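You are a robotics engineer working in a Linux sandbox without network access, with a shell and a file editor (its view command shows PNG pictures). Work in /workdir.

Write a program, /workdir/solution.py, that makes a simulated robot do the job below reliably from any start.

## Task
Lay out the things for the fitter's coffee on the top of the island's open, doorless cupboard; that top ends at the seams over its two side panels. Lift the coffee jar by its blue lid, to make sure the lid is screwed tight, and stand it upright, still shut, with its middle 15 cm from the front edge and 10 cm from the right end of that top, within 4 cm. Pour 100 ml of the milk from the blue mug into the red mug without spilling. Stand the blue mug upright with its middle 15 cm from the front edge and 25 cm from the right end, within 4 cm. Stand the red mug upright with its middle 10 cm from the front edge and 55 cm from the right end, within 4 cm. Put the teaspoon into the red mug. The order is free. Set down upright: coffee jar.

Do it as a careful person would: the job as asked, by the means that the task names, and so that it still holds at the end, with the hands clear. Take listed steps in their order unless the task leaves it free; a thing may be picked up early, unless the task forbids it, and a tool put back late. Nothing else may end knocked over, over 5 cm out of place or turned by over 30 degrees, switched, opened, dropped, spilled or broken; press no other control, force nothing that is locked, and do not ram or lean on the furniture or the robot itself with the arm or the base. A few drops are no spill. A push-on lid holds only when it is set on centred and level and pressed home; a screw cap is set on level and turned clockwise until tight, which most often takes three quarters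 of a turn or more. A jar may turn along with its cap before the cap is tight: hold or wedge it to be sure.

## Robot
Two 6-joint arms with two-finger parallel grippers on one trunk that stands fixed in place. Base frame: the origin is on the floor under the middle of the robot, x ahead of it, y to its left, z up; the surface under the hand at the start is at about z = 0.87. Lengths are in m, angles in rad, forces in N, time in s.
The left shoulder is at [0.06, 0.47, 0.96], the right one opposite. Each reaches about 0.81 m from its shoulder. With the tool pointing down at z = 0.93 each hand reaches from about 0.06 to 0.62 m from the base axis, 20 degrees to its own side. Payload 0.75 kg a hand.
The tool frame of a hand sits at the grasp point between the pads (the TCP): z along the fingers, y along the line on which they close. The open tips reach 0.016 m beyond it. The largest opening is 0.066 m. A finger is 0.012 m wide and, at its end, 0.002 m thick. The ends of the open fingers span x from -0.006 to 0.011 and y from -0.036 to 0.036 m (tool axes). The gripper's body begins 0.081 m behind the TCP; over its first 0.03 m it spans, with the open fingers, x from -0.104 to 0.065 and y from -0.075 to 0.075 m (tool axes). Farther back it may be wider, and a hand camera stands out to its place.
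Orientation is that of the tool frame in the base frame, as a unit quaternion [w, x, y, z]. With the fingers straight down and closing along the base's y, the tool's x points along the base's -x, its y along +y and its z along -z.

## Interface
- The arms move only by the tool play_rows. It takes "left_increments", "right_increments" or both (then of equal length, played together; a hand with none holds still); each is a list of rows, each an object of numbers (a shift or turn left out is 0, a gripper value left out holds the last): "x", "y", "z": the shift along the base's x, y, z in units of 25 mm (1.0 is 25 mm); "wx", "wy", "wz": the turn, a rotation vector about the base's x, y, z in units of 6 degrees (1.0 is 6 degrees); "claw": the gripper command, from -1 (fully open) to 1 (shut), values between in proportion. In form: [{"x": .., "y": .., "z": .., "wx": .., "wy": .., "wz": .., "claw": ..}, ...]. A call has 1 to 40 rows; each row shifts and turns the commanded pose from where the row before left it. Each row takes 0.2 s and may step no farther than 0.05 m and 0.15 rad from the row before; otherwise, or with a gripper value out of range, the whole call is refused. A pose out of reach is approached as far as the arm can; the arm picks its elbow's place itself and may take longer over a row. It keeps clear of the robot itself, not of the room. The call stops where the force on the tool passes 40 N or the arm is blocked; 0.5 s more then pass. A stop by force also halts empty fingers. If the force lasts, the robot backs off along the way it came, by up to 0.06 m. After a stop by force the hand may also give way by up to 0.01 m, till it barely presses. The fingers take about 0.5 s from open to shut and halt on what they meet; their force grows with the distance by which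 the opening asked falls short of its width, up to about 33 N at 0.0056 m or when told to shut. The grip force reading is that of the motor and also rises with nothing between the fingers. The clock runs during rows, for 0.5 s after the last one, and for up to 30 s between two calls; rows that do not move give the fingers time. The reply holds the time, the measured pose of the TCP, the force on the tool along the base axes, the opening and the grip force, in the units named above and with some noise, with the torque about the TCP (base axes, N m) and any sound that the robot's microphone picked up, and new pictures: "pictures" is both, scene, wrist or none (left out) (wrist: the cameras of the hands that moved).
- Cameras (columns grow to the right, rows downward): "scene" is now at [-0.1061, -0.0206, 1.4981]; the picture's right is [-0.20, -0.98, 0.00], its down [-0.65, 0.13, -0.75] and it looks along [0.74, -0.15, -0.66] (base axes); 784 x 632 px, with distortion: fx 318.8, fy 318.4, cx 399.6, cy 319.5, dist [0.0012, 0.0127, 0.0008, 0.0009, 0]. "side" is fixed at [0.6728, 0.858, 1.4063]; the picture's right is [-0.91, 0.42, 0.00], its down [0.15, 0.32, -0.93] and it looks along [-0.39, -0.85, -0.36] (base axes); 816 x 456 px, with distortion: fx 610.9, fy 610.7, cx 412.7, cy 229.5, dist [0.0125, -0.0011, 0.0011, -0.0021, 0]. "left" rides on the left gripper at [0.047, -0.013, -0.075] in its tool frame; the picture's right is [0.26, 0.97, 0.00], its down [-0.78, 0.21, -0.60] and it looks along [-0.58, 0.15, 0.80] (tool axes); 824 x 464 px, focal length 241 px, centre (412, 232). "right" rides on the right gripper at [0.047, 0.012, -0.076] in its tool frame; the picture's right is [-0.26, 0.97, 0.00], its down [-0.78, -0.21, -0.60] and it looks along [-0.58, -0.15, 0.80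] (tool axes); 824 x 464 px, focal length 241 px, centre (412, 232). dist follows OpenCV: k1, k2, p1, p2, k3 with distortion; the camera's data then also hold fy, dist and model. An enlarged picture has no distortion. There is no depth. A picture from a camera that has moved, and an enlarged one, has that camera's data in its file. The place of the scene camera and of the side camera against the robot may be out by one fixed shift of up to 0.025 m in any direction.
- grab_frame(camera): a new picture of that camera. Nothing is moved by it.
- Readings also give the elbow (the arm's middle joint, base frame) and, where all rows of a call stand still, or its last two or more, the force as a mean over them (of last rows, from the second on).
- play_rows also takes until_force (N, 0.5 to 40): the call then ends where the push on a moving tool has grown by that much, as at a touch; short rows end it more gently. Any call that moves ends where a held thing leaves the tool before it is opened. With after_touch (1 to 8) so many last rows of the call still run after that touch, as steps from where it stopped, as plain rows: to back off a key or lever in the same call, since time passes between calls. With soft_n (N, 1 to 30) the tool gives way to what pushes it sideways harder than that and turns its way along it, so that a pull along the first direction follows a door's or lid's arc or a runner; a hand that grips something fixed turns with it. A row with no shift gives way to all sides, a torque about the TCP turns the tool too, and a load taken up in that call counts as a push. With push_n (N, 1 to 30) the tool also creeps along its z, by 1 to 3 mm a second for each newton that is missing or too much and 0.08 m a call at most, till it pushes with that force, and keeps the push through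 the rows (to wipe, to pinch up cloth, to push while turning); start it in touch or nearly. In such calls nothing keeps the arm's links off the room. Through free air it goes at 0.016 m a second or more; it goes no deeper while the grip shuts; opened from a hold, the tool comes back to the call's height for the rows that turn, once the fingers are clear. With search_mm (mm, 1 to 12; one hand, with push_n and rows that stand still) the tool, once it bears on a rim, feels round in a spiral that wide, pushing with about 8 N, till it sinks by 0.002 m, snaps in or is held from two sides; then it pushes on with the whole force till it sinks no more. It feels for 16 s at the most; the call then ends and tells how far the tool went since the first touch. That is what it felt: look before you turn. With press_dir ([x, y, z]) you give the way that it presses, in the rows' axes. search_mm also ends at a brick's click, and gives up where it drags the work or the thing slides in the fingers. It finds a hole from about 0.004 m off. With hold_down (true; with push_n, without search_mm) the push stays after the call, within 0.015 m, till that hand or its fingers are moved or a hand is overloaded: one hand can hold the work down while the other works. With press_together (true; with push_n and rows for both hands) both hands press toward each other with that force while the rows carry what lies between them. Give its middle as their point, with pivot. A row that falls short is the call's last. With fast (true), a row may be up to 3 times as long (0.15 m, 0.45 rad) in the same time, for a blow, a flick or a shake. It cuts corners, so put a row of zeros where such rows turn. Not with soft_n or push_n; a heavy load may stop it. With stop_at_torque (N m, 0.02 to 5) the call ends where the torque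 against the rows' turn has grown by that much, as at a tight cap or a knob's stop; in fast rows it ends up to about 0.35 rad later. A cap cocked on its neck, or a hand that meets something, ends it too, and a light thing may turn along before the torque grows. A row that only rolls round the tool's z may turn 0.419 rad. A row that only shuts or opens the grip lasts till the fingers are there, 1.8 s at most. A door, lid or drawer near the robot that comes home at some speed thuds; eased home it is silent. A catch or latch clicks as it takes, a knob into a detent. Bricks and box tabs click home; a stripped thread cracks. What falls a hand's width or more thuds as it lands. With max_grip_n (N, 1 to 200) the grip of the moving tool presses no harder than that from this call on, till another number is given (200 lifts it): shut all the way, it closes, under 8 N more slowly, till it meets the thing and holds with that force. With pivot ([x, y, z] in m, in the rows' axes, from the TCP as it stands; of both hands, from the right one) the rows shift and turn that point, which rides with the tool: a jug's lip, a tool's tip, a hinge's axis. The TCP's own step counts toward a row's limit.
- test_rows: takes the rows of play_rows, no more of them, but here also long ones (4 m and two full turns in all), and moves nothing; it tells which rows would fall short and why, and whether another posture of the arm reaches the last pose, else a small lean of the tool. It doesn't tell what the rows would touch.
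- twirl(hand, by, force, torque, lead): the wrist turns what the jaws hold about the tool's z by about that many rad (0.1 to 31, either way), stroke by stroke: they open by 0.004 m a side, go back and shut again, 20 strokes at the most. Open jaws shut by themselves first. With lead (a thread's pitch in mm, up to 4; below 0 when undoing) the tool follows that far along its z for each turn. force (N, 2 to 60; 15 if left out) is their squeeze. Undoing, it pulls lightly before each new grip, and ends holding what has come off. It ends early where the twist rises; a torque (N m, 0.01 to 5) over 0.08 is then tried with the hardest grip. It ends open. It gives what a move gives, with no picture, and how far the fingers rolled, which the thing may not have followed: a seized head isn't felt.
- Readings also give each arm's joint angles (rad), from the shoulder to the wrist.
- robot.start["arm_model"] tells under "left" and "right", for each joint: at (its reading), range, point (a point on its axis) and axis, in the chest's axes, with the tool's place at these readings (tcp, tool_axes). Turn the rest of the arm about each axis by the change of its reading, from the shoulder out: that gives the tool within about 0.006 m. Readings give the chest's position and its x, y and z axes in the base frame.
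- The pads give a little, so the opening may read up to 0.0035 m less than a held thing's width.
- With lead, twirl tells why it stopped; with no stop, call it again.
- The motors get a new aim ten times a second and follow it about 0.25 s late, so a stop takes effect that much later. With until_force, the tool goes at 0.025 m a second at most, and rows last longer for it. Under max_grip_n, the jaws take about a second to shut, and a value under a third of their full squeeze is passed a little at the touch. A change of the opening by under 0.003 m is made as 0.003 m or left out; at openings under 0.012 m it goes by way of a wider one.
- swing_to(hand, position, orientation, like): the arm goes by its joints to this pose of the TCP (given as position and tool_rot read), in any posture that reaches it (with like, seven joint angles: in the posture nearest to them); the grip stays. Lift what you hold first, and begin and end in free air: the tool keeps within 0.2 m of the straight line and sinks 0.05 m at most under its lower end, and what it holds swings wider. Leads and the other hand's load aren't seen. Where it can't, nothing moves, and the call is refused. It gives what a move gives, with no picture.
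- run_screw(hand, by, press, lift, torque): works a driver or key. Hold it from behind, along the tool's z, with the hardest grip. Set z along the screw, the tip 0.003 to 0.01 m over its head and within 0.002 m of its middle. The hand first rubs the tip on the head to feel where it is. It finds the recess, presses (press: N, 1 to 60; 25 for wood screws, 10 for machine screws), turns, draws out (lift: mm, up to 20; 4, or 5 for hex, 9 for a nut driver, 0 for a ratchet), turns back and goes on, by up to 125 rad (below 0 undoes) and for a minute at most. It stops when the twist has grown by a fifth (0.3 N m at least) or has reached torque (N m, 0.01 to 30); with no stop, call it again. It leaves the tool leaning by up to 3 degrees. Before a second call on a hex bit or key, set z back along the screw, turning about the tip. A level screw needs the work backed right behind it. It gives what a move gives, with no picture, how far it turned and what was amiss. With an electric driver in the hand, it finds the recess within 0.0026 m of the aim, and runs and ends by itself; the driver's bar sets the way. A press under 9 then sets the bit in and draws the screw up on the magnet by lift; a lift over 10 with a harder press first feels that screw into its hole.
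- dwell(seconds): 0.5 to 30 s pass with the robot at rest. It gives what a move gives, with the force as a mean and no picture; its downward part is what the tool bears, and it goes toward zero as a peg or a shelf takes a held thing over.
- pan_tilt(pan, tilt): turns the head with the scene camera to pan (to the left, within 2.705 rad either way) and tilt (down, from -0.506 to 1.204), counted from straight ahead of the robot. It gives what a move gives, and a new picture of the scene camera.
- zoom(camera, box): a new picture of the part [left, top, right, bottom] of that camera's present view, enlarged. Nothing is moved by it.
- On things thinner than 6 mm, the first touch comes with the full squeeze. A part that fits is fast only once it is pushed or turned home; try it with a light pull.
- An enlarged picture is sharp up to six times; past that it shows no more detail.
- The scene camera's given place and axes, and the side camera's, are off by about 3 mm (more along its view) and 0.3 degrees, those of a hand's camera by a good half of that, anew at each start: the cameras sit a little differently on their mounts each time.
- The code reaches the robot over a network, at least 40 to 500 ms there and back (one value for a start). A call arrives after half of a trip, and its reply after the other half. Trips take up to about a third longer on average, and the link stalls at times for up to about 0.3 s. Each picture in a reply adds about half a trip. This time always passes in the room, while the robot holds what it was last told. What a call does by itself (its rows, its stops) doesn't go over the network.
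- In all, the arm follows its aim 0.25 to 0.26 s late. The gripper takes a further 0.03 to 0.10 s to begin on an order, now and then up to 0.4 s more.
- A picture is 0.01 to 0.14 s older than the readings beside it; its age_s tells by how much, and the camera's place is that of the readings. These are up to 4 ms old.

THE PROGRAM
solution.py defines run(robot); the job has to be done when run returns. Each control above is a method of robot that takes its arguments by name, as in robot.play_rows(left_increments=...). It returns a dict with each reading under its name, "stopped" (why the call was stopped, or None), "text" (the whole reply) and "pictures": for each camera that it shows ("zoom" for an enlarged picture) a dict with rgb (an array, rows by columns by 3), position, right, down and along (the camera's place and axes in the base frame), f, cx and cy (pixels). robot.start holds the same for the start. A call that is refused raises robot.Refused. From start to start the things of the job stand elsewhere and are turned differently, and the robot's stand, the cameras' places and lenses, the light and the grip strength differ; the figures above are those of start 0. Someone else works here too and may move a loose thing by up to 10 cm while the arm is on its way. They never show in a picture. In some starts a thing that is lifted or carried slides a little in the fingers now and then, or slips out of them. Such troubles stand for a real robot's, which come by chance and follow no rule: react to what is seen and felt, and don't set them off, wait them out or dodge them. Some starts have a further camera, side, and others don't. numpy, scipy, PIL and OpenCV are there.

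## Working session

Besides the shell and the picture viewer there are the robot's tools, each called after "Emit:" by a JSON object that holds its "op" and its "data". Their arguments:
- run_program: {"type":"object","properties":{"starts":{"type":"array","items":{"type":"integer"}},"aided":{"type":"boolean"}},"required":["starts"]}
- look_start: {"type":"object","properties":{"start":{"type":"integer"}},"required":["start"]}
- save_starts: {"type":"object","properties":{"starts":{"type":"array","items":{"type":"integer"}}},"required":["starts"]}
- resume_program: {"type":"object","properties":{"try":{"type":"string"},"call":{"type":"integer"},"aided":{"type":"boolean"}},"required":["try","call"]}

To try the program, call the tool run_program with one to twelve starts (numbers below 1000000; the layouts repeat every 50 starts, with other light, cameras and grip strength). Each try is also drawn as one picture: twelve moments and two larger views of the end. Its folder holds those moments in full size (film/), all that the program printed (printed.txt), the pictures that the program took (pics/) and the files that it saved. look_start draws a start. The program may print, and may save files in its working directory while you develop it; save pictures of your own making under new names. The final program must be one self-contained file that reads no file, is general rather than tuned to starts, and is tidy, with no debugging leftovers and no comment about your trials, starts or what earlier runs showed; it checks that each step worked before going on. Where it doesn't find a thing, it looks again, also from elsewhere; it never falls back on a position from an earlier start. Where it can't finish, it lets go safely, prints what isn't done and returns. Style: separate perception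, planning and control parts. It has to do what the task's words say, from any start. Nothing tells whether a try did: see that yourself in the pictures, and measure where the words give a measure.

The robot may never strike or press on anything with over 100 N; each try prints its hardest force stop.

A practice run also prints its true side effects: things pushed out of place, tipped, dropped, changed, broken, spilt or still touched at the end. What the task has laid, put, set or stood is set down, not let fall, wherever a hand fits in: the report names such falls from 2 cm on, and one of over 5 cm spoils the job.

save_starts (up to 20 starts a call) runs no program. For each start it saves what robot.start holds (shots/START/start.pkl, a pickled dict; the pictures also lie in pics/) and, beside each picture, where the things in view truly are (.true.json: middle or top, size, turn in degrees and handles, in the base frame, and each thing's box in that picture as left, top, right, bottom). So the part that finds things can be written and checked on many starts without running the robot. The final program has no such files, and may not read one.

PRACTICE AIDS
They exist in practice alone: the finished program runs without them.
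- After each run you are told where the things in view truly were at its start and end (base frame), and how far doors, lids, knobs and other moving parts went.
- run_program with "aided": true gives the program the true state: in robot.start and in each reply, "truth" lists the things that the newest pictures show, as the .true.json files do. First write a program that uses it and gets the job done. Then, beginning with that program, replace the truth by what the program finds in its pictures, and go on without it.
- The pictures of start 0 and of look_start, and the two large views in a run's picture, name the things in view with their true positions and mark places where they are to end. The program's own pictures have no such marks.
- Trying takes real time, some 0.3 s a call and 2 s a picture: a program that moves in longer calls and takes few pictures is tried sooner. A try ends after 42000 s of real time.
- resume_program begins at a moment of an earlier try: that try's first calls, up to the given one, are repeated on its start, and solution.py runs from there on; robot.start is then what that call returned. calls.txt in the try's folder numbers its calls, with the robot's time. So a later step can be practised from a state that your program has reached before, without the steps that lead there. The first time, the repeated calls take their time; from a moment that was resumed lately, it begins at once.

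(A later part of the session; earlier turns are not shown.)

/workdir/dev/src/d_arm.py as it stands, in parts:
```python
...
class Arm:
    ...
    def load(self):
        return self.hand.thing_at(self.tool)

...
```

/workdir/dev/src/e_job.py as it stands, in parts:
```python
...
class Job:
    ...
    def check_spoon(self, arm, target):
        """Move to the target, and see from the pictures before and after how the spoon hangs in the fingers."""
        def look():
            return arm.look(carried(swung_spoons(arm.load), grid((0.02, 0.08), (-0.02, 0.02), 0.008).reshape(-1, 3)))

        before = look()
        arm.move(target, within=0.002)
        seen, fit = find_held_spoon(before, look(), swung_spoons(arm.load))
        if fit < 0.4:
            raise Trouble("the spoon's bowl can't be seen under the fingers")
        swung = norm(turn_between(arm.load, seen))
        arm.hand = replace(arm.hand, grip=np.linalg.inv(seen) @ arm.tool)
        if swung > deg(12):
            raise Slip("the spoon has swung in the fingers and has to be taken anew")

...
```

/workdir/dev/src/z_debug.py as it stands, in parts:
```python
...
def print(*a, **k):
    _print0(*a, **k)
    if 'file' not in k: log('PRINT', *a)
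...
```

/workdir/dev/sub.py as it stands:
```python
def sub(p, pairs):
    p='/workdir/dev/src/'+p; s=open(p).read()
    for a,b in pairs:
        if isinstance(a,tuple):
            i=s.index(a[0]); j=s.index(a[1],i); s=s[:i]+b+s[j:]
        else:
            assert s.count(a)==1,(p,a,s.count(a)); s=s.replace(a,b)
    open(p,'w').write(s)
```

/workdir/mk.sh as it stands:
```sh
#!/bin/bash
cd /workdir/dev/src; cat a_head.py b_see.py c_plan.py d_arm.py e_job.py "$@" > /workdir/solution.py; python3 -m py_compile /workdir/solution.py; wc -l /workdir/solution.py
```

View /tmp/a.png

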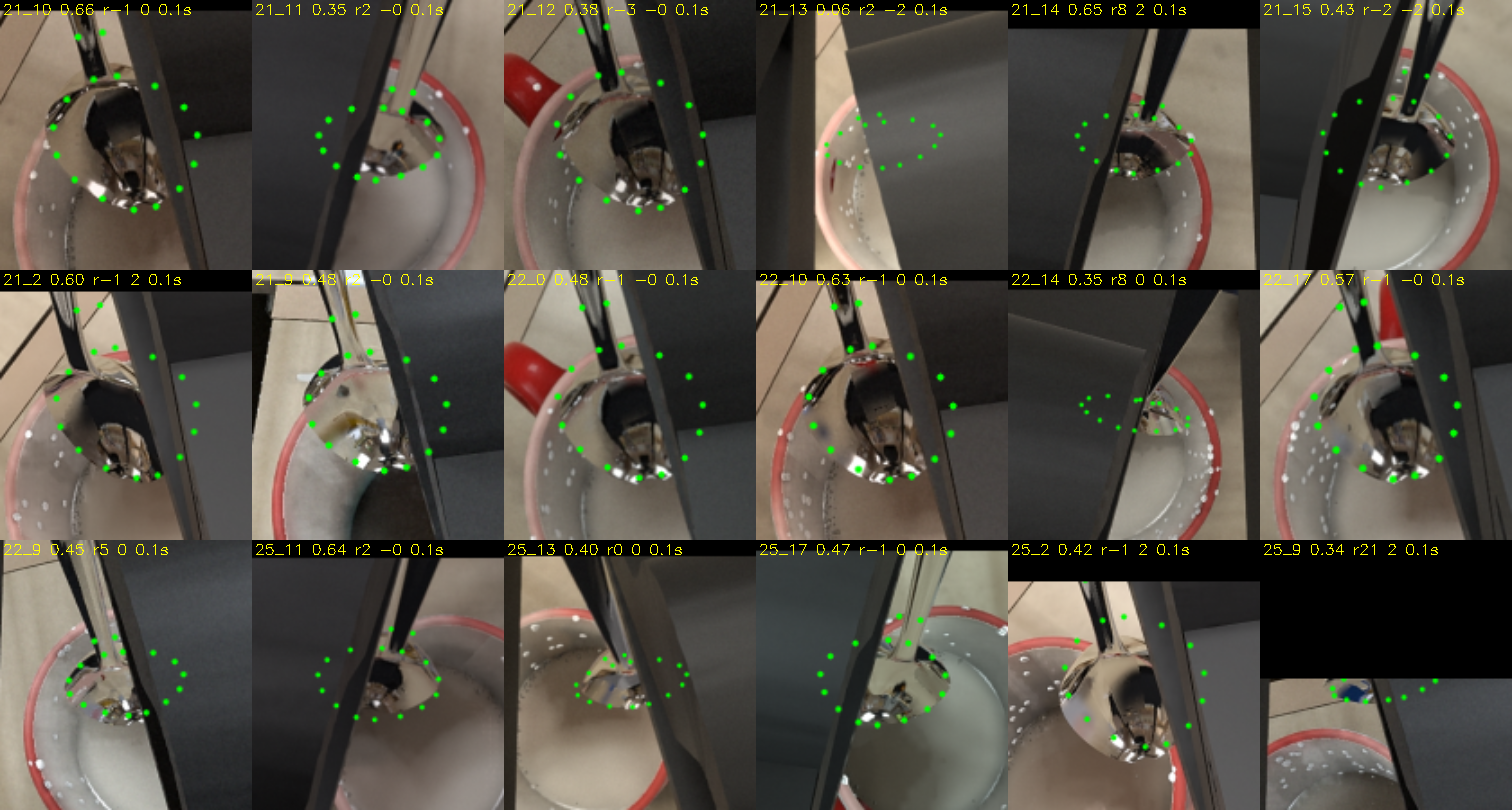

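```bash
cd /workdir; sed -i 's/        if fit < 0.4:\n            raise Trouble("the spoon/X/' dev/src/e_job.py; python3 - <<'EOF'
exec(open('/workdir/dev/sub.py').read())
sub('e_job.py',[("        if fit < 0.4:\n","        if fit < 0.2:\n")])
EOF
grep -n "teaspoon" runs/026_start11/log.txt | head -30 | cut -c1-220
```

```text
2:[5 t8] survey coffee[181 232]-0 blue[203 560]130 red[171 391]65 teaspoon[ 37 307]-64
22:[39 t61] survey blue[203 560]130 red[171 391]65 teaspoon[ 37 307]-64 coffee[148  99]0
31:[64 t109] survey blue[203 560]125 teaspoon[ 37 307]-64 coffee[148  99]0 red[101 543]70
36:[69 t121] survey blue[203 560]125 teaspoon[ 37 307]-64 coffee[148  99]0 red[101 543]70
54:[101 t185] survey teaspoon[ 37 307]-64 coffee[148  99]0 red[101 543]70 blue[141 433]40
62:[110 t210] survey teaspoon[ 37 307]-63 coffee[148  99]0 red[101 543]70 blue[141 433]40
63:[110 t210] PLAN left teaspoon Dip lean 15 az 180 end [270.  74.]
64:[113 t219]  sight teaspoon 0.71 off [ 11.2 -18.7  -0.1] slant [ 1.1 -1.3 -0.3] head -61
66:[119 t228]  sight teaspoon 0.68 off [  8.  -13.7  -0.1] slant [ 1.1 -1.3 -0.3] head -61
69:[127 t239] PRINT While putting the spoon into the red mug: the fingers missed the teaspoon or have it askew.
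70:[127 t239] RECOVER [('teaspoon', False, 0.0017), (None, False, 0.0659)] fit 0.68
71:[132 t252] survey teaspoon[ 19 300]-69 coffee[148  99]0 red[101 543]70 blue[141 433]40
72:[132 t252] PLAN left teaspoon Dip lean 30 az 180 end [285.  74.]
73:[135 t262]  sight teaspoon 0.54 off [ 14.4 -27.8  -0.1] slant [ 1.1 -1.3 -0.3] head -66
74:[139 t268] PRINT While putting the spoon into the red mug: the teaspoon may have been moved.
75:[139 t268] RECOVER [('teaspoon', False, 0.0328), (None, False, 0.0659)] fit 0.49
76:[144 t281] survey teaspoon[ 19 300]-69 coffee[148  99]0 red[101 543]70 blue[141 433]40
77:[144 t281] PLAN left teaspoon Dip lean 15 az 180 end [ 0. 74.]
78:[147 t290]  sight teaspoon 0.58 off [ 11.4 -18.8  -0.1] slant [ 1.1 -1.3 -0.3] head -67
79:[151 t296]  sight teaspoon 0.54 off [ 10.8 -17.8  -0.1] slant [ 1.1 -1.3 -0.3] head -65
83:[162 t311] PRINT While putting the spoon into the red mug: the fingers missed the teaspoon or have it askew.
84:[162 t311] RECOVER [('teaspoon', False, 0.0017), (None, False, 0.0659)] fit 0.54
```

```bash
cd /workdir; ls shots | sort -n | tr '\n' ' '; cat dev/t_plan.py; python3 - <<'EOF'
import json,glob,numpy as np
for s in range(20):
    f=glob.glob(f'/workdir/shots/{s}/pics/*scene*.true.json')+glob.glob(f'/workdir/shots/{s}/*scene*.true.json')
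    if not f: print(s,'none'); continue
    T=json.load(open(f[0])); T=T if isinstance(T,list) else T['things']
    if s==0: print([t['name'] for t in T])
    sp=[t for t in T if 'spoon' in t['name']]; top=[t for t in T if 'top' in t['name'] or 'cupboard' in t['name']]
    print(s,[(t['centre'],t['yaw']) for t in sp],[(t['name'],t.get('centre',t.get('top'))) for t in top][:1])
EOF
```

```text
0 1 2 3 4 5 6 7 8 9 10 11 12 13 14 15 16 17 18 19 import sys,pickle,json,time,glob
for f in ('a_head','b_see','c_plan'): exec(open(f'dev/src/{f}.py').read())
np.set_printoptions(precision=3,suppress=True,linewidth=200)
def mx(t):
    y=np.radians(t['yaw']); return np.array(t['centre'])-0.019*np.array([np.cos(y),np.sin(y),0])
def P(p,yaw): return pose((p[0],p[1],TABLE),about(Z,deg(yaw)))
def world_of(s):
    J=[]
    for f in glob.glob(f'shots/{s}/pics/*.true.json'):
        j=json.load(open(f)); J+=j if isinstance(j,list) else j['things']
    tr={t['name']:t for t in J}; mugs=sorted({tuple(t['centre']):t for t in J if t['name']=='mug'}.values(),key=lambda t:-mx(t)[1])
    top=np.array([t for t in J if 'cupboard' in t['name']][0]['top'])
    return World(pose(top-[0.142,0.326,0]),{JAR:P(tr[JAR]['centre'],0),BLUE:P(mx(mugs[0]),mugs[0]['yaw']),RED:P(mx(mugs[1]),mugs[1]['yaw']),SPOON:P(tr[SPOON]['centre'],tr[SPOON]['yaw'])})
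def lean(h): return int(round(np.degrees(np.arccos(-h.grip[2,2]))))
def simulate(w,verbose=False):
    L,R=Limb('left'),Limb('right'); limbs=[L,R]; log=[]; tmax=0
    steps=[(JAR,lambda w:put_at_goal(JAR,w),R,()),(RED,lambda w:put_at_goal(RED,w),L,()),(BLUE,lambda w:Pour(deg(40)),L,(RED,)),(SPOON,lambda w:Dip(),L,(RED,)),(BLUE,lambda w:put_at_goal(BLUE,w),R,())]
    done=set()
    for rnd in range(2):
      for k,(name,errand,taker,fixed) in enumerate(steps):
        for attempt in range(7):
            if k in done or (k in(0,1,4) and w.miss(name)<0.02): break
            t=time.time(); p=plan_step(limbs,name,errand,w,fixed); tmax=max(tmax,time.time()-t)
            if p is None: log.append(f'FAIL{k}'); break
            n=p.hand.name; tag=f"{p.hand.limb.side[0].upper()}{n[0] if n!=SPOON else 's'}{lean(p.hand) or ''}"
            if isinstance(p.errand,Put): w.things[n]=p.end; log.append(tag+('*' if n in GOALS and w.miss(n)<0.02 else ''))
            elif isinstance(p.errand,Dip): del w.things[SPOON]; done.add(k); log.append(tag+f'dip{np.degrees(p.end[1]):.0f}')
            else:
                done.add(k); t=time.time(); dip=SPOON in w.things and plan_take(limbs,SPOON,Dip(),w.without(BLUE)); start=p.carry[-1]
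                q=plan_errand([(0,p.hand,start)],put_anywhere(BLUE,w,place(start),R,keep_clear=room_needed(dip,w) if dip else None),w,ROOMY); tmax=max(tmax,time.time()-t)
                log.append(tag+f'pour{np.degrees(p.end):.0f}'+('' if q else 'FAILput'))
                if q: w.things[BLUE]=q.end
    return ' '.join(log)+f' | {tmax:.1f}s'
if __name__=='__main__':
    for s in map(int,sys.argv[1:]):
        w=world_of(s%20); rng=np.random.default_rng(s)
        if s>=20:
            for n in w.things:
                for k in range(200):
                    p=pose(place(w.things[n])+np.r_[rng.uniform(-0.07,0.07,2),0],about(Z,rng.uniform(0,7)))
                    if len(put_among(n,p[None],np.zeros(1),w).ends): w.things[n]=p; break
        pickle.dump(w.__dict__,open(f'/tmp/w{s}.pkl','wb')); print(s,place(w.top)[:2],simulate(w),flush=True)
['coffee jar', 'island open cupboard top', 'mug', 'mug', 'teaspoon', 'lid', 'tool battery', 'battery two release catch', 'last cleat screw', 'middle cleat screw']
0 [([0.305, -0.058, 0.877], -88.0)] [('island open cupboard top', [0.4, -0.125, 0.87])]
1 [([0.273, -0.077, 0.877], 177.0)] [('island open cupboard top', [0.35, -0.075, 0.87])]
2 [([0.339, -0.12, 0.877], 175.0)] [('island open cupboard top', [0.4, -0.075, 0.87])]
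3 [([0.399, -0.066, 0.877], -23.0)] [('island open cupboard top', [0.45, -0.025, 0.87])]
4 [([0.359, -0.1, 0.877], 124.0)] [('island open cupboard top', [0.4, -0.025, 0.87])]
5 [([0.303, -0.168, 0.877], -49.0)] [('island open cupboard top', [0.4, -0.075, 0.87])]
6 [([0.291, -0.138, 0.877], 151.0)] [('island open cupboard top', [0.35, -0.125, 0.87])]
7 [([0.377, -0.134, 0.877], 92.0)] [('island open cupboard top', [0.45, -0.075, 0.87])]
8 [([0.322, -0.048, 0.877], 124.0)] [('island open cupboard top', [0.4, -0.025, 0.87])]
9 [([0.251, -0.139, 0.877], -99.0)] [('island open cupboard top', [0.35, -0.125, 0.87])]
10 [([0.299, -0.278, 0.877], 68.0)] [('island open cupboard top', [0.4, -0.125, 0.87])]
11 [([0.3, -0.092, 0.877], -65.0)] [('island open cupboard top', [0.4, -0.075, 0.87])]
12 [([0.362, -0.153, 0.877], 112.0)] [('island open cupboard top', [0.4, -0.075, 0.87])]
13 [([0.266, -0.232, 0.877], 135.0)] [('island open cupboard top', [0.35, -0.125, 0.87])]
14 [([0.338, -0.08, 0.877], -72.0)] [('island open cupboard top', [0.4, -0.025, 0.87])]
15 [([0.304, -0.118, 0.877], -83.0)] [('island open cupboard top', [0.4, -0.025, 0.87])]
16 [([0.308, -0.201, 0.877], 122.0)] [('island open cupboard top', [0.4, -0.125, 0.87])]
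17 [([0.336, -0.107, 0.877], 98.0)] [('island open cupboard top', [0.45, -0.075, 0.87])]
18 [([0.331, 0.014, 0.877], -81.0)] [('island open cupboard top', [0.45, -0.025, 0.87])]
19 [([0.314, -0.099, 0.877], 180.0)] [('island open cupboard top', [0.4, -0.125, 0.87])]
```

```bash
cd /workdir; for f in runs/02[1-6]_*/log.txt; do awk -v f=$f '/PLAN/{sp=($5=="teaspoon"); pl=$4" "$6" lean "$8} /shut w/{if(sp) print f, pl, $0}' $f; done | sed 's/runs\///; s/\/log.txt//' | cut -c1-130
```

```text
021_start10 right Dip lean 0 [306 t590]  shut w 7.5 shift [-2.2  2.  -0.1]
021_start11 left Dip lean 15 [122 t234]  shut w 8.2 shift [-9.2 -4.6  0.3]
021_start12 right Put lean 15 [118 t198]  shut w 8.0 shift [-2.2 -0.2  0.2]
021_start12 right Dip lean 0 [167 t274]  shut w 8.2 shift [ 1.8 -1.  -0.1]
021_start13 right Dip lean 30 [191 t320]  shut w 8.1 shift [-0.5 -0.7 -0.1]
021_start14 left Dip lean 15 [215 t368]  shut w 8.0 shift [-4.4 -2.3 -0.1]
021_start15 left Dip lean 15 [161 t259]  shut w 8.3 shift [4.9 0.8 0.1]
021_start2 right Dip lean 0 [138 t234]  shut w 8.1 shift [-0.5 -0.3  0.1]
021_start2 right Dip lean 0 [158 t269]  shut w 7.9 shift [-0.4  2.9  0. ]
021_start9 right Dip lean 0 [185 t345]  shut w 8.2 shift [ 4.8 -1.3  0.2]
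022_start0 right Put lean 15 [156 t274]  shut w 7.7 shift [0.6 0.7 0.2]
022_start0 right Dip lean 0 [183 t321]  shut w 8.0 shift [0.4 0.  0. ]
022_start10 right Dip lean 0 [144 t289]  shut w 7.6 shift [ 0.  -0.1  0. ]
022_start14 left Dip lean 30 [155 t262]  shut w 1.2 shift [ 0.6 -1.8  6.6]
022_start14 left Dip lean 15 [171 t294]  shut w 1.4 shift [ 1.  -1.1  6. ]
022_start14 left Dip lean 30 [188 t325]  shut w 7.9 shift [0.4 0.2 0.1]
022_start17 right Dip lean 0 [137 t235]  shut w 8.2 shift [0.1 0.1 0.3]
022_start2 right Dip lean 0 [218 t348]  shut w 7.9 shift [ 0.  -0.2  0.1]
022_start2 right Put lean 15 [240 t386]  shut w 1.8 shift [1.9 0.9 5.4]
022_start2 right Dip lean 0 [258 t418]  shut w 8.1 shift [1.6 1.3 0. ]
022_start2 right Dip lean 15 [290 t475]  shut w 8.1 shift [0.2 0.1 0.2]
022_start2 right Dip lean 15 [314 t518]  shut w 7.9 shift [0.2 0.  0.1]
022_start2 right Dip lean 15 [338 t558]  shut w 6.4 shift [-0.2  0.4  0.3]
022_start2 right Dip lean 15 [372 t620]  shut w 6.4 shift [1.  0.6 0. ]
022_start9 right Dip lean 15 [130 t234]  shut w 8.2 shift [0.3 0.3 0.1]
025_start11 left Dip lean 15 [127 t237]  shut w 1.7 shift [-7.3 -4.3  0.1]
025_start11 left Dip lean 15 [162 t310]  shut w 8.2 shift [-1.7 -1.5 -0.1]
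025_start13 right Put lean 15 [153 t256]  shut w 8.1 shift [-1.2 -0.7 -0.1]
025_start13 right Dip lean 30 [183 t302]  shut w 8.4 shift [ 2.2 -1.2 -0.4]
025_start14 right Put lean 0 [147 t235]  shut w 26.9 shift [0.2 0.  0.1]
025_start14 right Put lean 0 [167 t273]  shut w 26.3 shift [0.5 0.2 0.1]
025_start14 right Put lean 0 [187 t311]  shut w 26.5 shift [0.4 0.1 0.2]
025_start14 right Put lean 0 [207 t349]  shut w 26.2 shift [0.2 0.  0.1]
025_start14 right Put lean 15 [304 t501]  shut w 5.0 shift [ 0.6 -0.1  3. ]
025_start14 right Put lean 15 [327 t538]  shut w 7.2 shift [-0.4  0.2  0. ]
025_start14 right Put lean 15 [355 t591]  shut w 7.3 shift [ 2.  -0.3 -0.1]
025_start14 right Put lean 15 [381 t633]  shut w 7.5 shift [-3.1  1.8  0. ]
025_start14 right Put lean 15 [411 t676]  shut w 7.9 shift [-5.1  2.6 -0.4]
025_start14 left Dip lean 0 [438 t722]  shut w 8.1 shift [-3.3 -0.8 -0.1]
025_start17 right Put lean 15 [160 t392]  shut w 8.3 shift [0.1 0.1 0. ]
025_start17 right Put lean 30 [187 t436]  shut w 7.7 shift [-0.8  0.4  0. ]
025_start17 left Dip lean 15 [214 t485]  shut w 8.3 shift [ 0.4 -1.7  0.1]
025_start2 right Dip lean 0 [154 t254]  shut w 8.4 shift [-0.6  1.3  0.1]
025_start9 right Dip lean 15 [126 t226]  shut w 8.2 shift [0.8 0.  0.2]
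026_start1 right Dip lean 0 [128 t211]  shut w 7.9 shift [ 0.1 -0.8  0. ]
026_start1 right Dip lean 0 [171 t285]  shut w 8.3 shift [-1.3 -0.4 -0.3]
026_start1 right Dip lean 15 [230 t397]  shut w 0.0 shift [0.1 0.4 0.1]
026_start1 right Dip lean 0 [258 t443]  shut w 7.9 shift [-3.6  1.2 -0.1]
026_start11 left Dip lean 15 [127 t239]  shut w 1.7 shift [-5.1 -2.9  0. ]
026_start11 left Dip lean 15 [162 t311]  shut w 1.7 shift [ 1.  -0.5  0.3]
026_start14 left Dip lean 15 [148 t237]  shut w 8.1 shift [-5.8 -3.1  0. ]
026_start3 left Dip lean 30 [150 t276]  shut w 7.5 shift [-0.8 -0.7 -0.2]
026_start3 left Dip lean 30 [202 t377]  shut w 0.0 shift [-2.5 -1.2 -0.4]
026_start3 left Dip lean 15 [265 t501]  shut w 8.1 shift [-2.  -0.8 -0.2]
026_start4 right Put lean 15 [194 t382]  shut w 8.2 shift [-0.6 -0.6 -0.1]
026_start4 left Dip lean 0 [222 t442]  shut w 8.3 shift [-2.5 -1.4 -0.1]
026_start9 right Dip lean 15 [207 t386]  shut w 7.4 shift [-0.3  0.1  0. ]
026_start9 right Dip lean 15 [264 t496]  shut w 8.2 shift [ 1.1 -1.1  0. ]
026_start9 right Dip lean 15 [323 t606]  shut w 8.2 shift [-0.7  0.9  0. ]
026_start9 right Dip lean 15 [381 t713]  shut w 8.2 shift [ 0.  -0.2  0.1]
026_start9 right Dip lean 15 [441 t825]  shut w 8.2 shift [ 1.3 -1.   0. ]
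026_start9 right Dip lean 15 [501 t935]  shut w 8.2 shift [-0.3  1.6  0.2]
026_start9 right Dip lean 15 [560 t1044]  shut w 8.2 shift [-1.1  1.3  0.1]
026_start9 right Dip lean 15 [619 t1157]  shut w 8.2 shift [ 1.2 -0.6 -0.3]
```

```bash
cd /workdir; sed -n 1,110p runs/026_start9/log.txt | cut -c1-200 | grep -v "sight coffee\|lid in tool"
```

```text
[4 t7] top [ 235.9 -450.   870. ] 0.5 dz 0.2
[5 t7] survey coffee[170 212]0 blue[212 563]-165 red[143 408]45 teaspoon[ 36 311]-97
[5 t7] PLAN right coffee jar Put lean 9 az 180 end [150. 100.]
[21 t31]  shut w 64.7 shift [-0.4 -0.1  0. ]
[23 t33]  hold 0.98 w 64.7 moved [-0.3 -0.1  0.2] [ 0.  -0.2 -0. ]
[25 t36]  hold 0.99 w 64.7 moved [0.1 0.1 0. ] [ 0.3 -0.2 -0. ]
[28 t40]  hold 0.99 w 64.7 moved [-0.  0. -0.] [ 0.1  0.1 -0. ]
[30 t42]  locate True 0.91 off [-21.1  -4.2  -0.3] slant [-0.5  0.5  0. ] tilt 0.3
[35 t48]  touch exp 8.3 went 7.9 calls 4
[40 t58] survey blue[212 563]-165 red[143 408]45 teaspoon[ 36 311]-97 coffee[152  98]0
[40 t58] PLAN left red mug Put lean 20 az 157 end [ 81.3 556.9]
[43 t67]  sight red 0.82 off [-18.2   0.5  -0.9] slant [ 1.  1. -0.] head 50
[47 t72]  sight red 0.75 off [-18.3  -0.   -1.6] slant [0.8 0.9 0. ] head 45
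[49 t76]  shut w 5.9 shift [ 0.5  0.1 -0.5]
[51 t78]  hold 0.68 w 5.9 moved [-0.8 -0.7  1.1] [ 1.3 -1.2 -0.5]
[53 t83]  hold 0.73 w 5.9 moved [-0.  -0.2 -0. ] [-0.2 -0.   0.1]
[55 t83]  locate True 0.70 off [-13.4  -0.7  -2.1] slant [ 1.9  0.2 -0. ] tilt 1.1
[59 t90]  touch exp 11.6 went 9.7 calls 3
[64 t103] survey blue[212 563]-165 teaspoon[ 36 311]-97 coffee[152  98]0 red[ 87 553]-50
[67 t110]  sight blue 0.93 off [-13.9   0.8   1. ] slant [ 0.8  0.2 -0. ] head -165
[68 t115]  level 49.2 plain 0.78 ml 162
[68 t115]  level 49.5 plain 0.30 ml 163
[68 t115] GAUGE all 161.60011559367442 blue 161.60011559367442 red 0.0
[69 t115] survey blue[212 563]-165 teaspoon[ 36 311]-97 coffee[152  98]0 red[ 87 553]-50
[69 t115] PLAN left blue mug Pour lean 0 az -70 end 70.0
[72 t122]  sight blue 0.89 off [-15.8  -0.7   0.8] slant [ 1.2  0.  -0. ] head -165
[74 t126]  sight blue 0.96 off [-15.4  -0.9   1.1] slant [ 1.1  0.  -0. ] head -165
[76 t130]  shut w 5.1 shift [ 0.7 -0.3 -1.6]
[78 t132]  hold 0.87 w 5.1 moved [-0.4 -0.1 20. ] [ 2.3 -0.5 -0. ]
[78 t132] PRINT While pouring the milk: the blue mug has slid in the fingers and has to be taken anew.
[78 t132] RECOVER [('blue mug', True, 0.0051), (None, False, 0.0659)] fit 0.87
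[81 t137]  locate True 0.68 off [-13.7  -2.5  -0.1] slant [ 1.5 -0.4 -0. ] tilt 0.5
[92 t149]  touch exp 0.0 went 18.2 calls 10
[97 t160] survey teaspoon[ 36 311]-97 coffee[152  98]-0 red[ 87 553]-50 blue[205 572]155
[97 t160] PLAN left blue mug Pour lean 0 az -70 end 70.0
[100 t168]  sight blue 0.93 off [-15.3  -1.3   0.5] slant [ 1.  -0.1 -0. ] head 155
[102 t172]  sight blue 0.94 off [-14.8  -2.4   1.1] slant [ 1.  -0.1 -0. ] head 155
[104 t176]  shut w 5.1 shift [-0.2 -0.7 -0.6]
[106 t178]  hold 0.80 w 5.1 moved [-1.  -0.3  1. ] [ 1.3  0.8 -0. ]
[106 t178]   path z [ 31  76  84  92 100 107 114 121 127 134 142 152 145] tilt [ 1  1  2  5  9 12 16 20 24 28 32 36 38]
[107 t181] STOPPED stopped in row 9 (left hand): the held thing left the tool; the commanded pose i [[0.407, 0.138, 1.034], [0.266, -0.507, 1.162]]
[107 t181] PRINT While pouring the milk: the blue mug slipped out of the fingers.
[107 t181] RECOVER [('blue mug', True, 0.0), (None, False, 0.0659)] fit 0.80
[110 t186]   move left [ 1.1  0.9 -8.4]
[112 t192] survey teaspoon[ 36 311]-97 coffee[152  98]0 red[ 87 553]-50 blue[212 607]160
[112 t192] PLAN left blue mug Pour lean 0 az 95 end 70.0
[115 t199]  sight blue 0.83 off [-17.6  -0.9   1. ] slant [ 0.6  0.7 -0. ] head 160
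[119 t205]   move left [-0.7 -0.7 -2.4] [-0.3 -0.  -3.6] [ 0.1 -0.5 -1.9] [-0.4 -0.9  1.3]
[120 t205]  sight blue 0.85 off [-17.8  -1.7   0.7] slant [ 0.6  0.4 -0. ] head 165
[123 t211]  shut w 3.9 shift [ 1.2 -1.1  0. ]
[125 t212]  hold 0.74 w 3.9 moved [ 0.8 -1.9 -1.7] [-0.9  0.1  0. ]
[125 t212]   path z [ 36  85 118 125 143 145] tilt [ 1  6 11 20 31 38]
[126 t215] STOPPED stopped in row 4 (left hand): the held thing left the tool; the commanded pose i [[0.42, 0.119, 1.036], [0.266, -0.507, 1.163]]
[126 t215] PRINT While pouring the milk: the blue mug slipped out of the fingers.
[126 t215] RECOVER [('blue mug', True, 0.0), (None, False, 0.0659)] fit 0.74
[129 t220]   move left [-0.   0.2 -8.7]
[143 t253] survey teaspoon[ 36 311]-96 coffee[152  98]0 red[ 87 552]-55
[143 t253] PRINT While pouring the milk: the mugs are not ready.
[143 t253] RECOVER [(None, False, 0.0659), (None, False, 0.0659)] fit 0.59
[156 t281] survey teaspoon[ 36 311]-96 coffee[152  98]0 red[ 87 552]-55
[156 t281] PRINT While pouring the milk: the mugs are not ready.
[156 t281] RECOVER [(None, False, 0.0659), (None, False, 0.0659)] fit 0.47
[169 t309] survey teaspoon[ 36 310]-96 coffee[152  98]-0 red[ 87 552]-55
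[169 t309] PRINT While pouring the milk: the mugs are not ready.
[169 t309] RECOVER [(None, False, 0.0659), (None, False, 0.0659)] fit 0.60
[182 t337] survey teaspoon[ 36 311]-96 coffee[152  98]-0 red[ 87 552]-55
[182 t337] PRINT While pouring the milk: the mugs are not ready.
[182 t337] RECOVER [(None, False, 0.0659), (None, False, 0.0659)] fit 0.57
[195 t365] survey teaspoon[ 37 310]-96 coffee[152  98]0 red[ 87 552]-55
[195 t365] PLAN right teaspoon Dip lean 15 az 180 end [90. 74.]
[198 t373]  sight teaspoon 0.67 off [-14.5  -9.4   0.7] slant [-0.5  0.5  0. ] head -97
[200 t377]  sight teaspoon 0.53 off [-15.5 -10.2   0.7] slant [-0.5  0.5  0. ] head -98
[206 t385]  touch exp 11.6 went 10.7 calls 4
[207 t386]  shut w 7.4 shift [-0.3  0.1  0. ]
[208 t388]  hold 0.53 w 7.4 moved [0. 0. 0.] [0. 0. 0.]
[208 t388]   path z [ 31  81 112 115 138 179 235 303 251 201] tilt [ 0  0  5 22 38 55 71 86 80 74]
[209 t394]  hold 0.53 w 7.4 moved [0. 0. 0.] [0. 0. 0.]
[211 t394]  sight red 0.38 off [-11.2  -3.3  -1.4] slant [-0.9  0.4  0. ] head -55
[213 t397]  sight red 0.46 off [-10.6  -3.4  -2.2] slant [-1.2  0.4  0. ] head -55
[217 t400]  HELD fit 0.60 swing [ 0. 30. -0.] tilt 104 true 73
[217 t400] PRINT While putting the spoon into the red mug: the spoon has swung in the fingers and has to be taken anew.
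[217 t400] RECOVER [(None, False, 0.0659), ('teaspoon', True, 0.0074)] fit 0.46
[218 t400]   path z [211 264 276 217 177 158 155 142  90  37] tilt [106 111 109  89  67  42  17   0   0   0]
[220 t411]  locate False 0.73 off [-10.6  -3.4  -2.2] slant [-1.2  0.4  0. ] tilt 1.3
[228 t420]  touch exp 0.0 went 9.5 calls 7
[245 t460] survey coffee[152  98]0 red[ 87 552]-55 teaspoon[104 405]18
[248 t466]  sight red 0.80 off [-12.9   1.2   1.3] slant [ 1.   0.1 -0. ] head -50
[249 t471]  standing 160 0.21
[249 t471]  standing 125 0.60
[249 t471] PLAN right teaspoon Dip lean 15 az 180 end [90. 74.]
[252 t478]  sight teaspoon 0.83 off [-10.4  -0.3   0.7] slant [-1.2  0.4  0. ] head 20
[255 t484]  sight teaspoon 0.79 off [-14.5  -2.4   0.7] slant [-1.2  0.4  0. ] head 20
[263 t494]  touch exp 12.5 went 12.4 calls 4
[264 t496]  shut w 8.2 shift [ 1.1 -1.1  0. ]
[265 t497]  hold 0.79 w 8.2 moved [0. 0. 0.] [0. 0. 0.]
[265 t497]   path z [ 35  95 122 134 150 173 205 216] tilt [ 0  0 10 26 41 56 69 75]
[266 t503]  hold 0.79 w 8.2 moved [0. 0. 0.] [0. 0. 0.]
[268 t503]  sight red 0.45 off [-10.8  -2.1  -2.1] slant [-1.4  0.2  0. ] head -50
```

```bash
cd /workdir; for f in runs/0{14,2[1-6]}_*/log.txt; do python3 - "$f" <<'EOF'
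import sys,re
f=sys.argv[1]; out=[]; cur=None
for l in open(f):
    if ' PLAN ' in l:
        m=re.search(r'PLAN (\w+) (\w+).* (Put|Pour|Dip)',l); cur=[m[2][0].upper()+m[3][:2]]; last=None
    elif 'shut w' in l and cur: out.append(cur)
    elif ' hold ' in l and cur:
        m=re.search(r'moved \[([^\]]*)\]',l)
        if m:
            v=[float(x) for x in m[1].split()]; d=sum(x*x for x in v)**.5
            cur.append(f'{d:.0f}!' if d>5 else '.')
    elif 'left the tool' in l and cur: cur.append('OUT'+re.search(r'row (\d+)',l)[1])
s=' '.join(c[0]+':'+''.join(c[1:]) for c in out)
if '!' in s or 'OUT' in s: print(f[5:-8],s)
EOF
done
```

```text
021_start11 CPu:... RPu:7!10! BPo:... TDi:... BPu:..
021_start14 CPu:11!.. BPu:.. RPu:.. BPo:.7! BPo:.. BPo:.7!OUT11 TDi:...
021_start2 CPu:... BPu:.20!OUT1 RPu:.. BPo:.10!. TDi:.OUT4 TDi:... BPu:..
021_start9 CPu:... RPu: RPu:7!. BPo:.OUT8 TDi:...
022_start10 CPu:... BPu:.. RPu:5!. BPo:... TDi:... BPu:..
022_start2 CPu:OUT1OUT1 CPu:... BPu:.. RPu:.. BPo:... CPu:.. TDi:.OUT5 TPu:OUT5 TDi:.. TDi:.OUT8 TDi:.OUT5 TDi:... TDi:.. BPu:.
022_start9 CPu:... RPu:.. BPo:.9!. TDi:... BPu:..
025_start11 CPu:... RPu:.. BPo:... TDi:.. TDi:... BPu:.OUT5
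025_start14 CPu:6!.. BPu:.. RPu:6!6! BPo:... TPu: TPu: TPu: TPu: BPu:. BPu:.. BPu:.. TPu:.. TPu:.. TPu:.. TPu:.. TPu:.. TDi:... BPu:..
025_start2 CPu:... BPu:15!. RPu:.. BPo:... TDi:... BPu:..
025_start9 CPu:... RPu:.18! BPo:..7! TDi:..OUT17 BPu:..
026_start1 CPu:... RPu:5!. BPo:... TDi:.. TDi:.. TDi: TDi:... BPu:..
026_start14 CPu:... BPu:.. RPu:5!. BPo:... TDi:... BPu:..
026_start3 CPu:... RPu:.20! BPo:... TDi:.. TDi: BPu:... TDi:...
026_start9 CPu:... RPu:.. BPo:20! BPo:.OUT9 BPo:.OUT4 TDi:.. TDi:.. TDi:.. TDi:.. TDi:.. TDi:.. TDi:.. TDi:..
```

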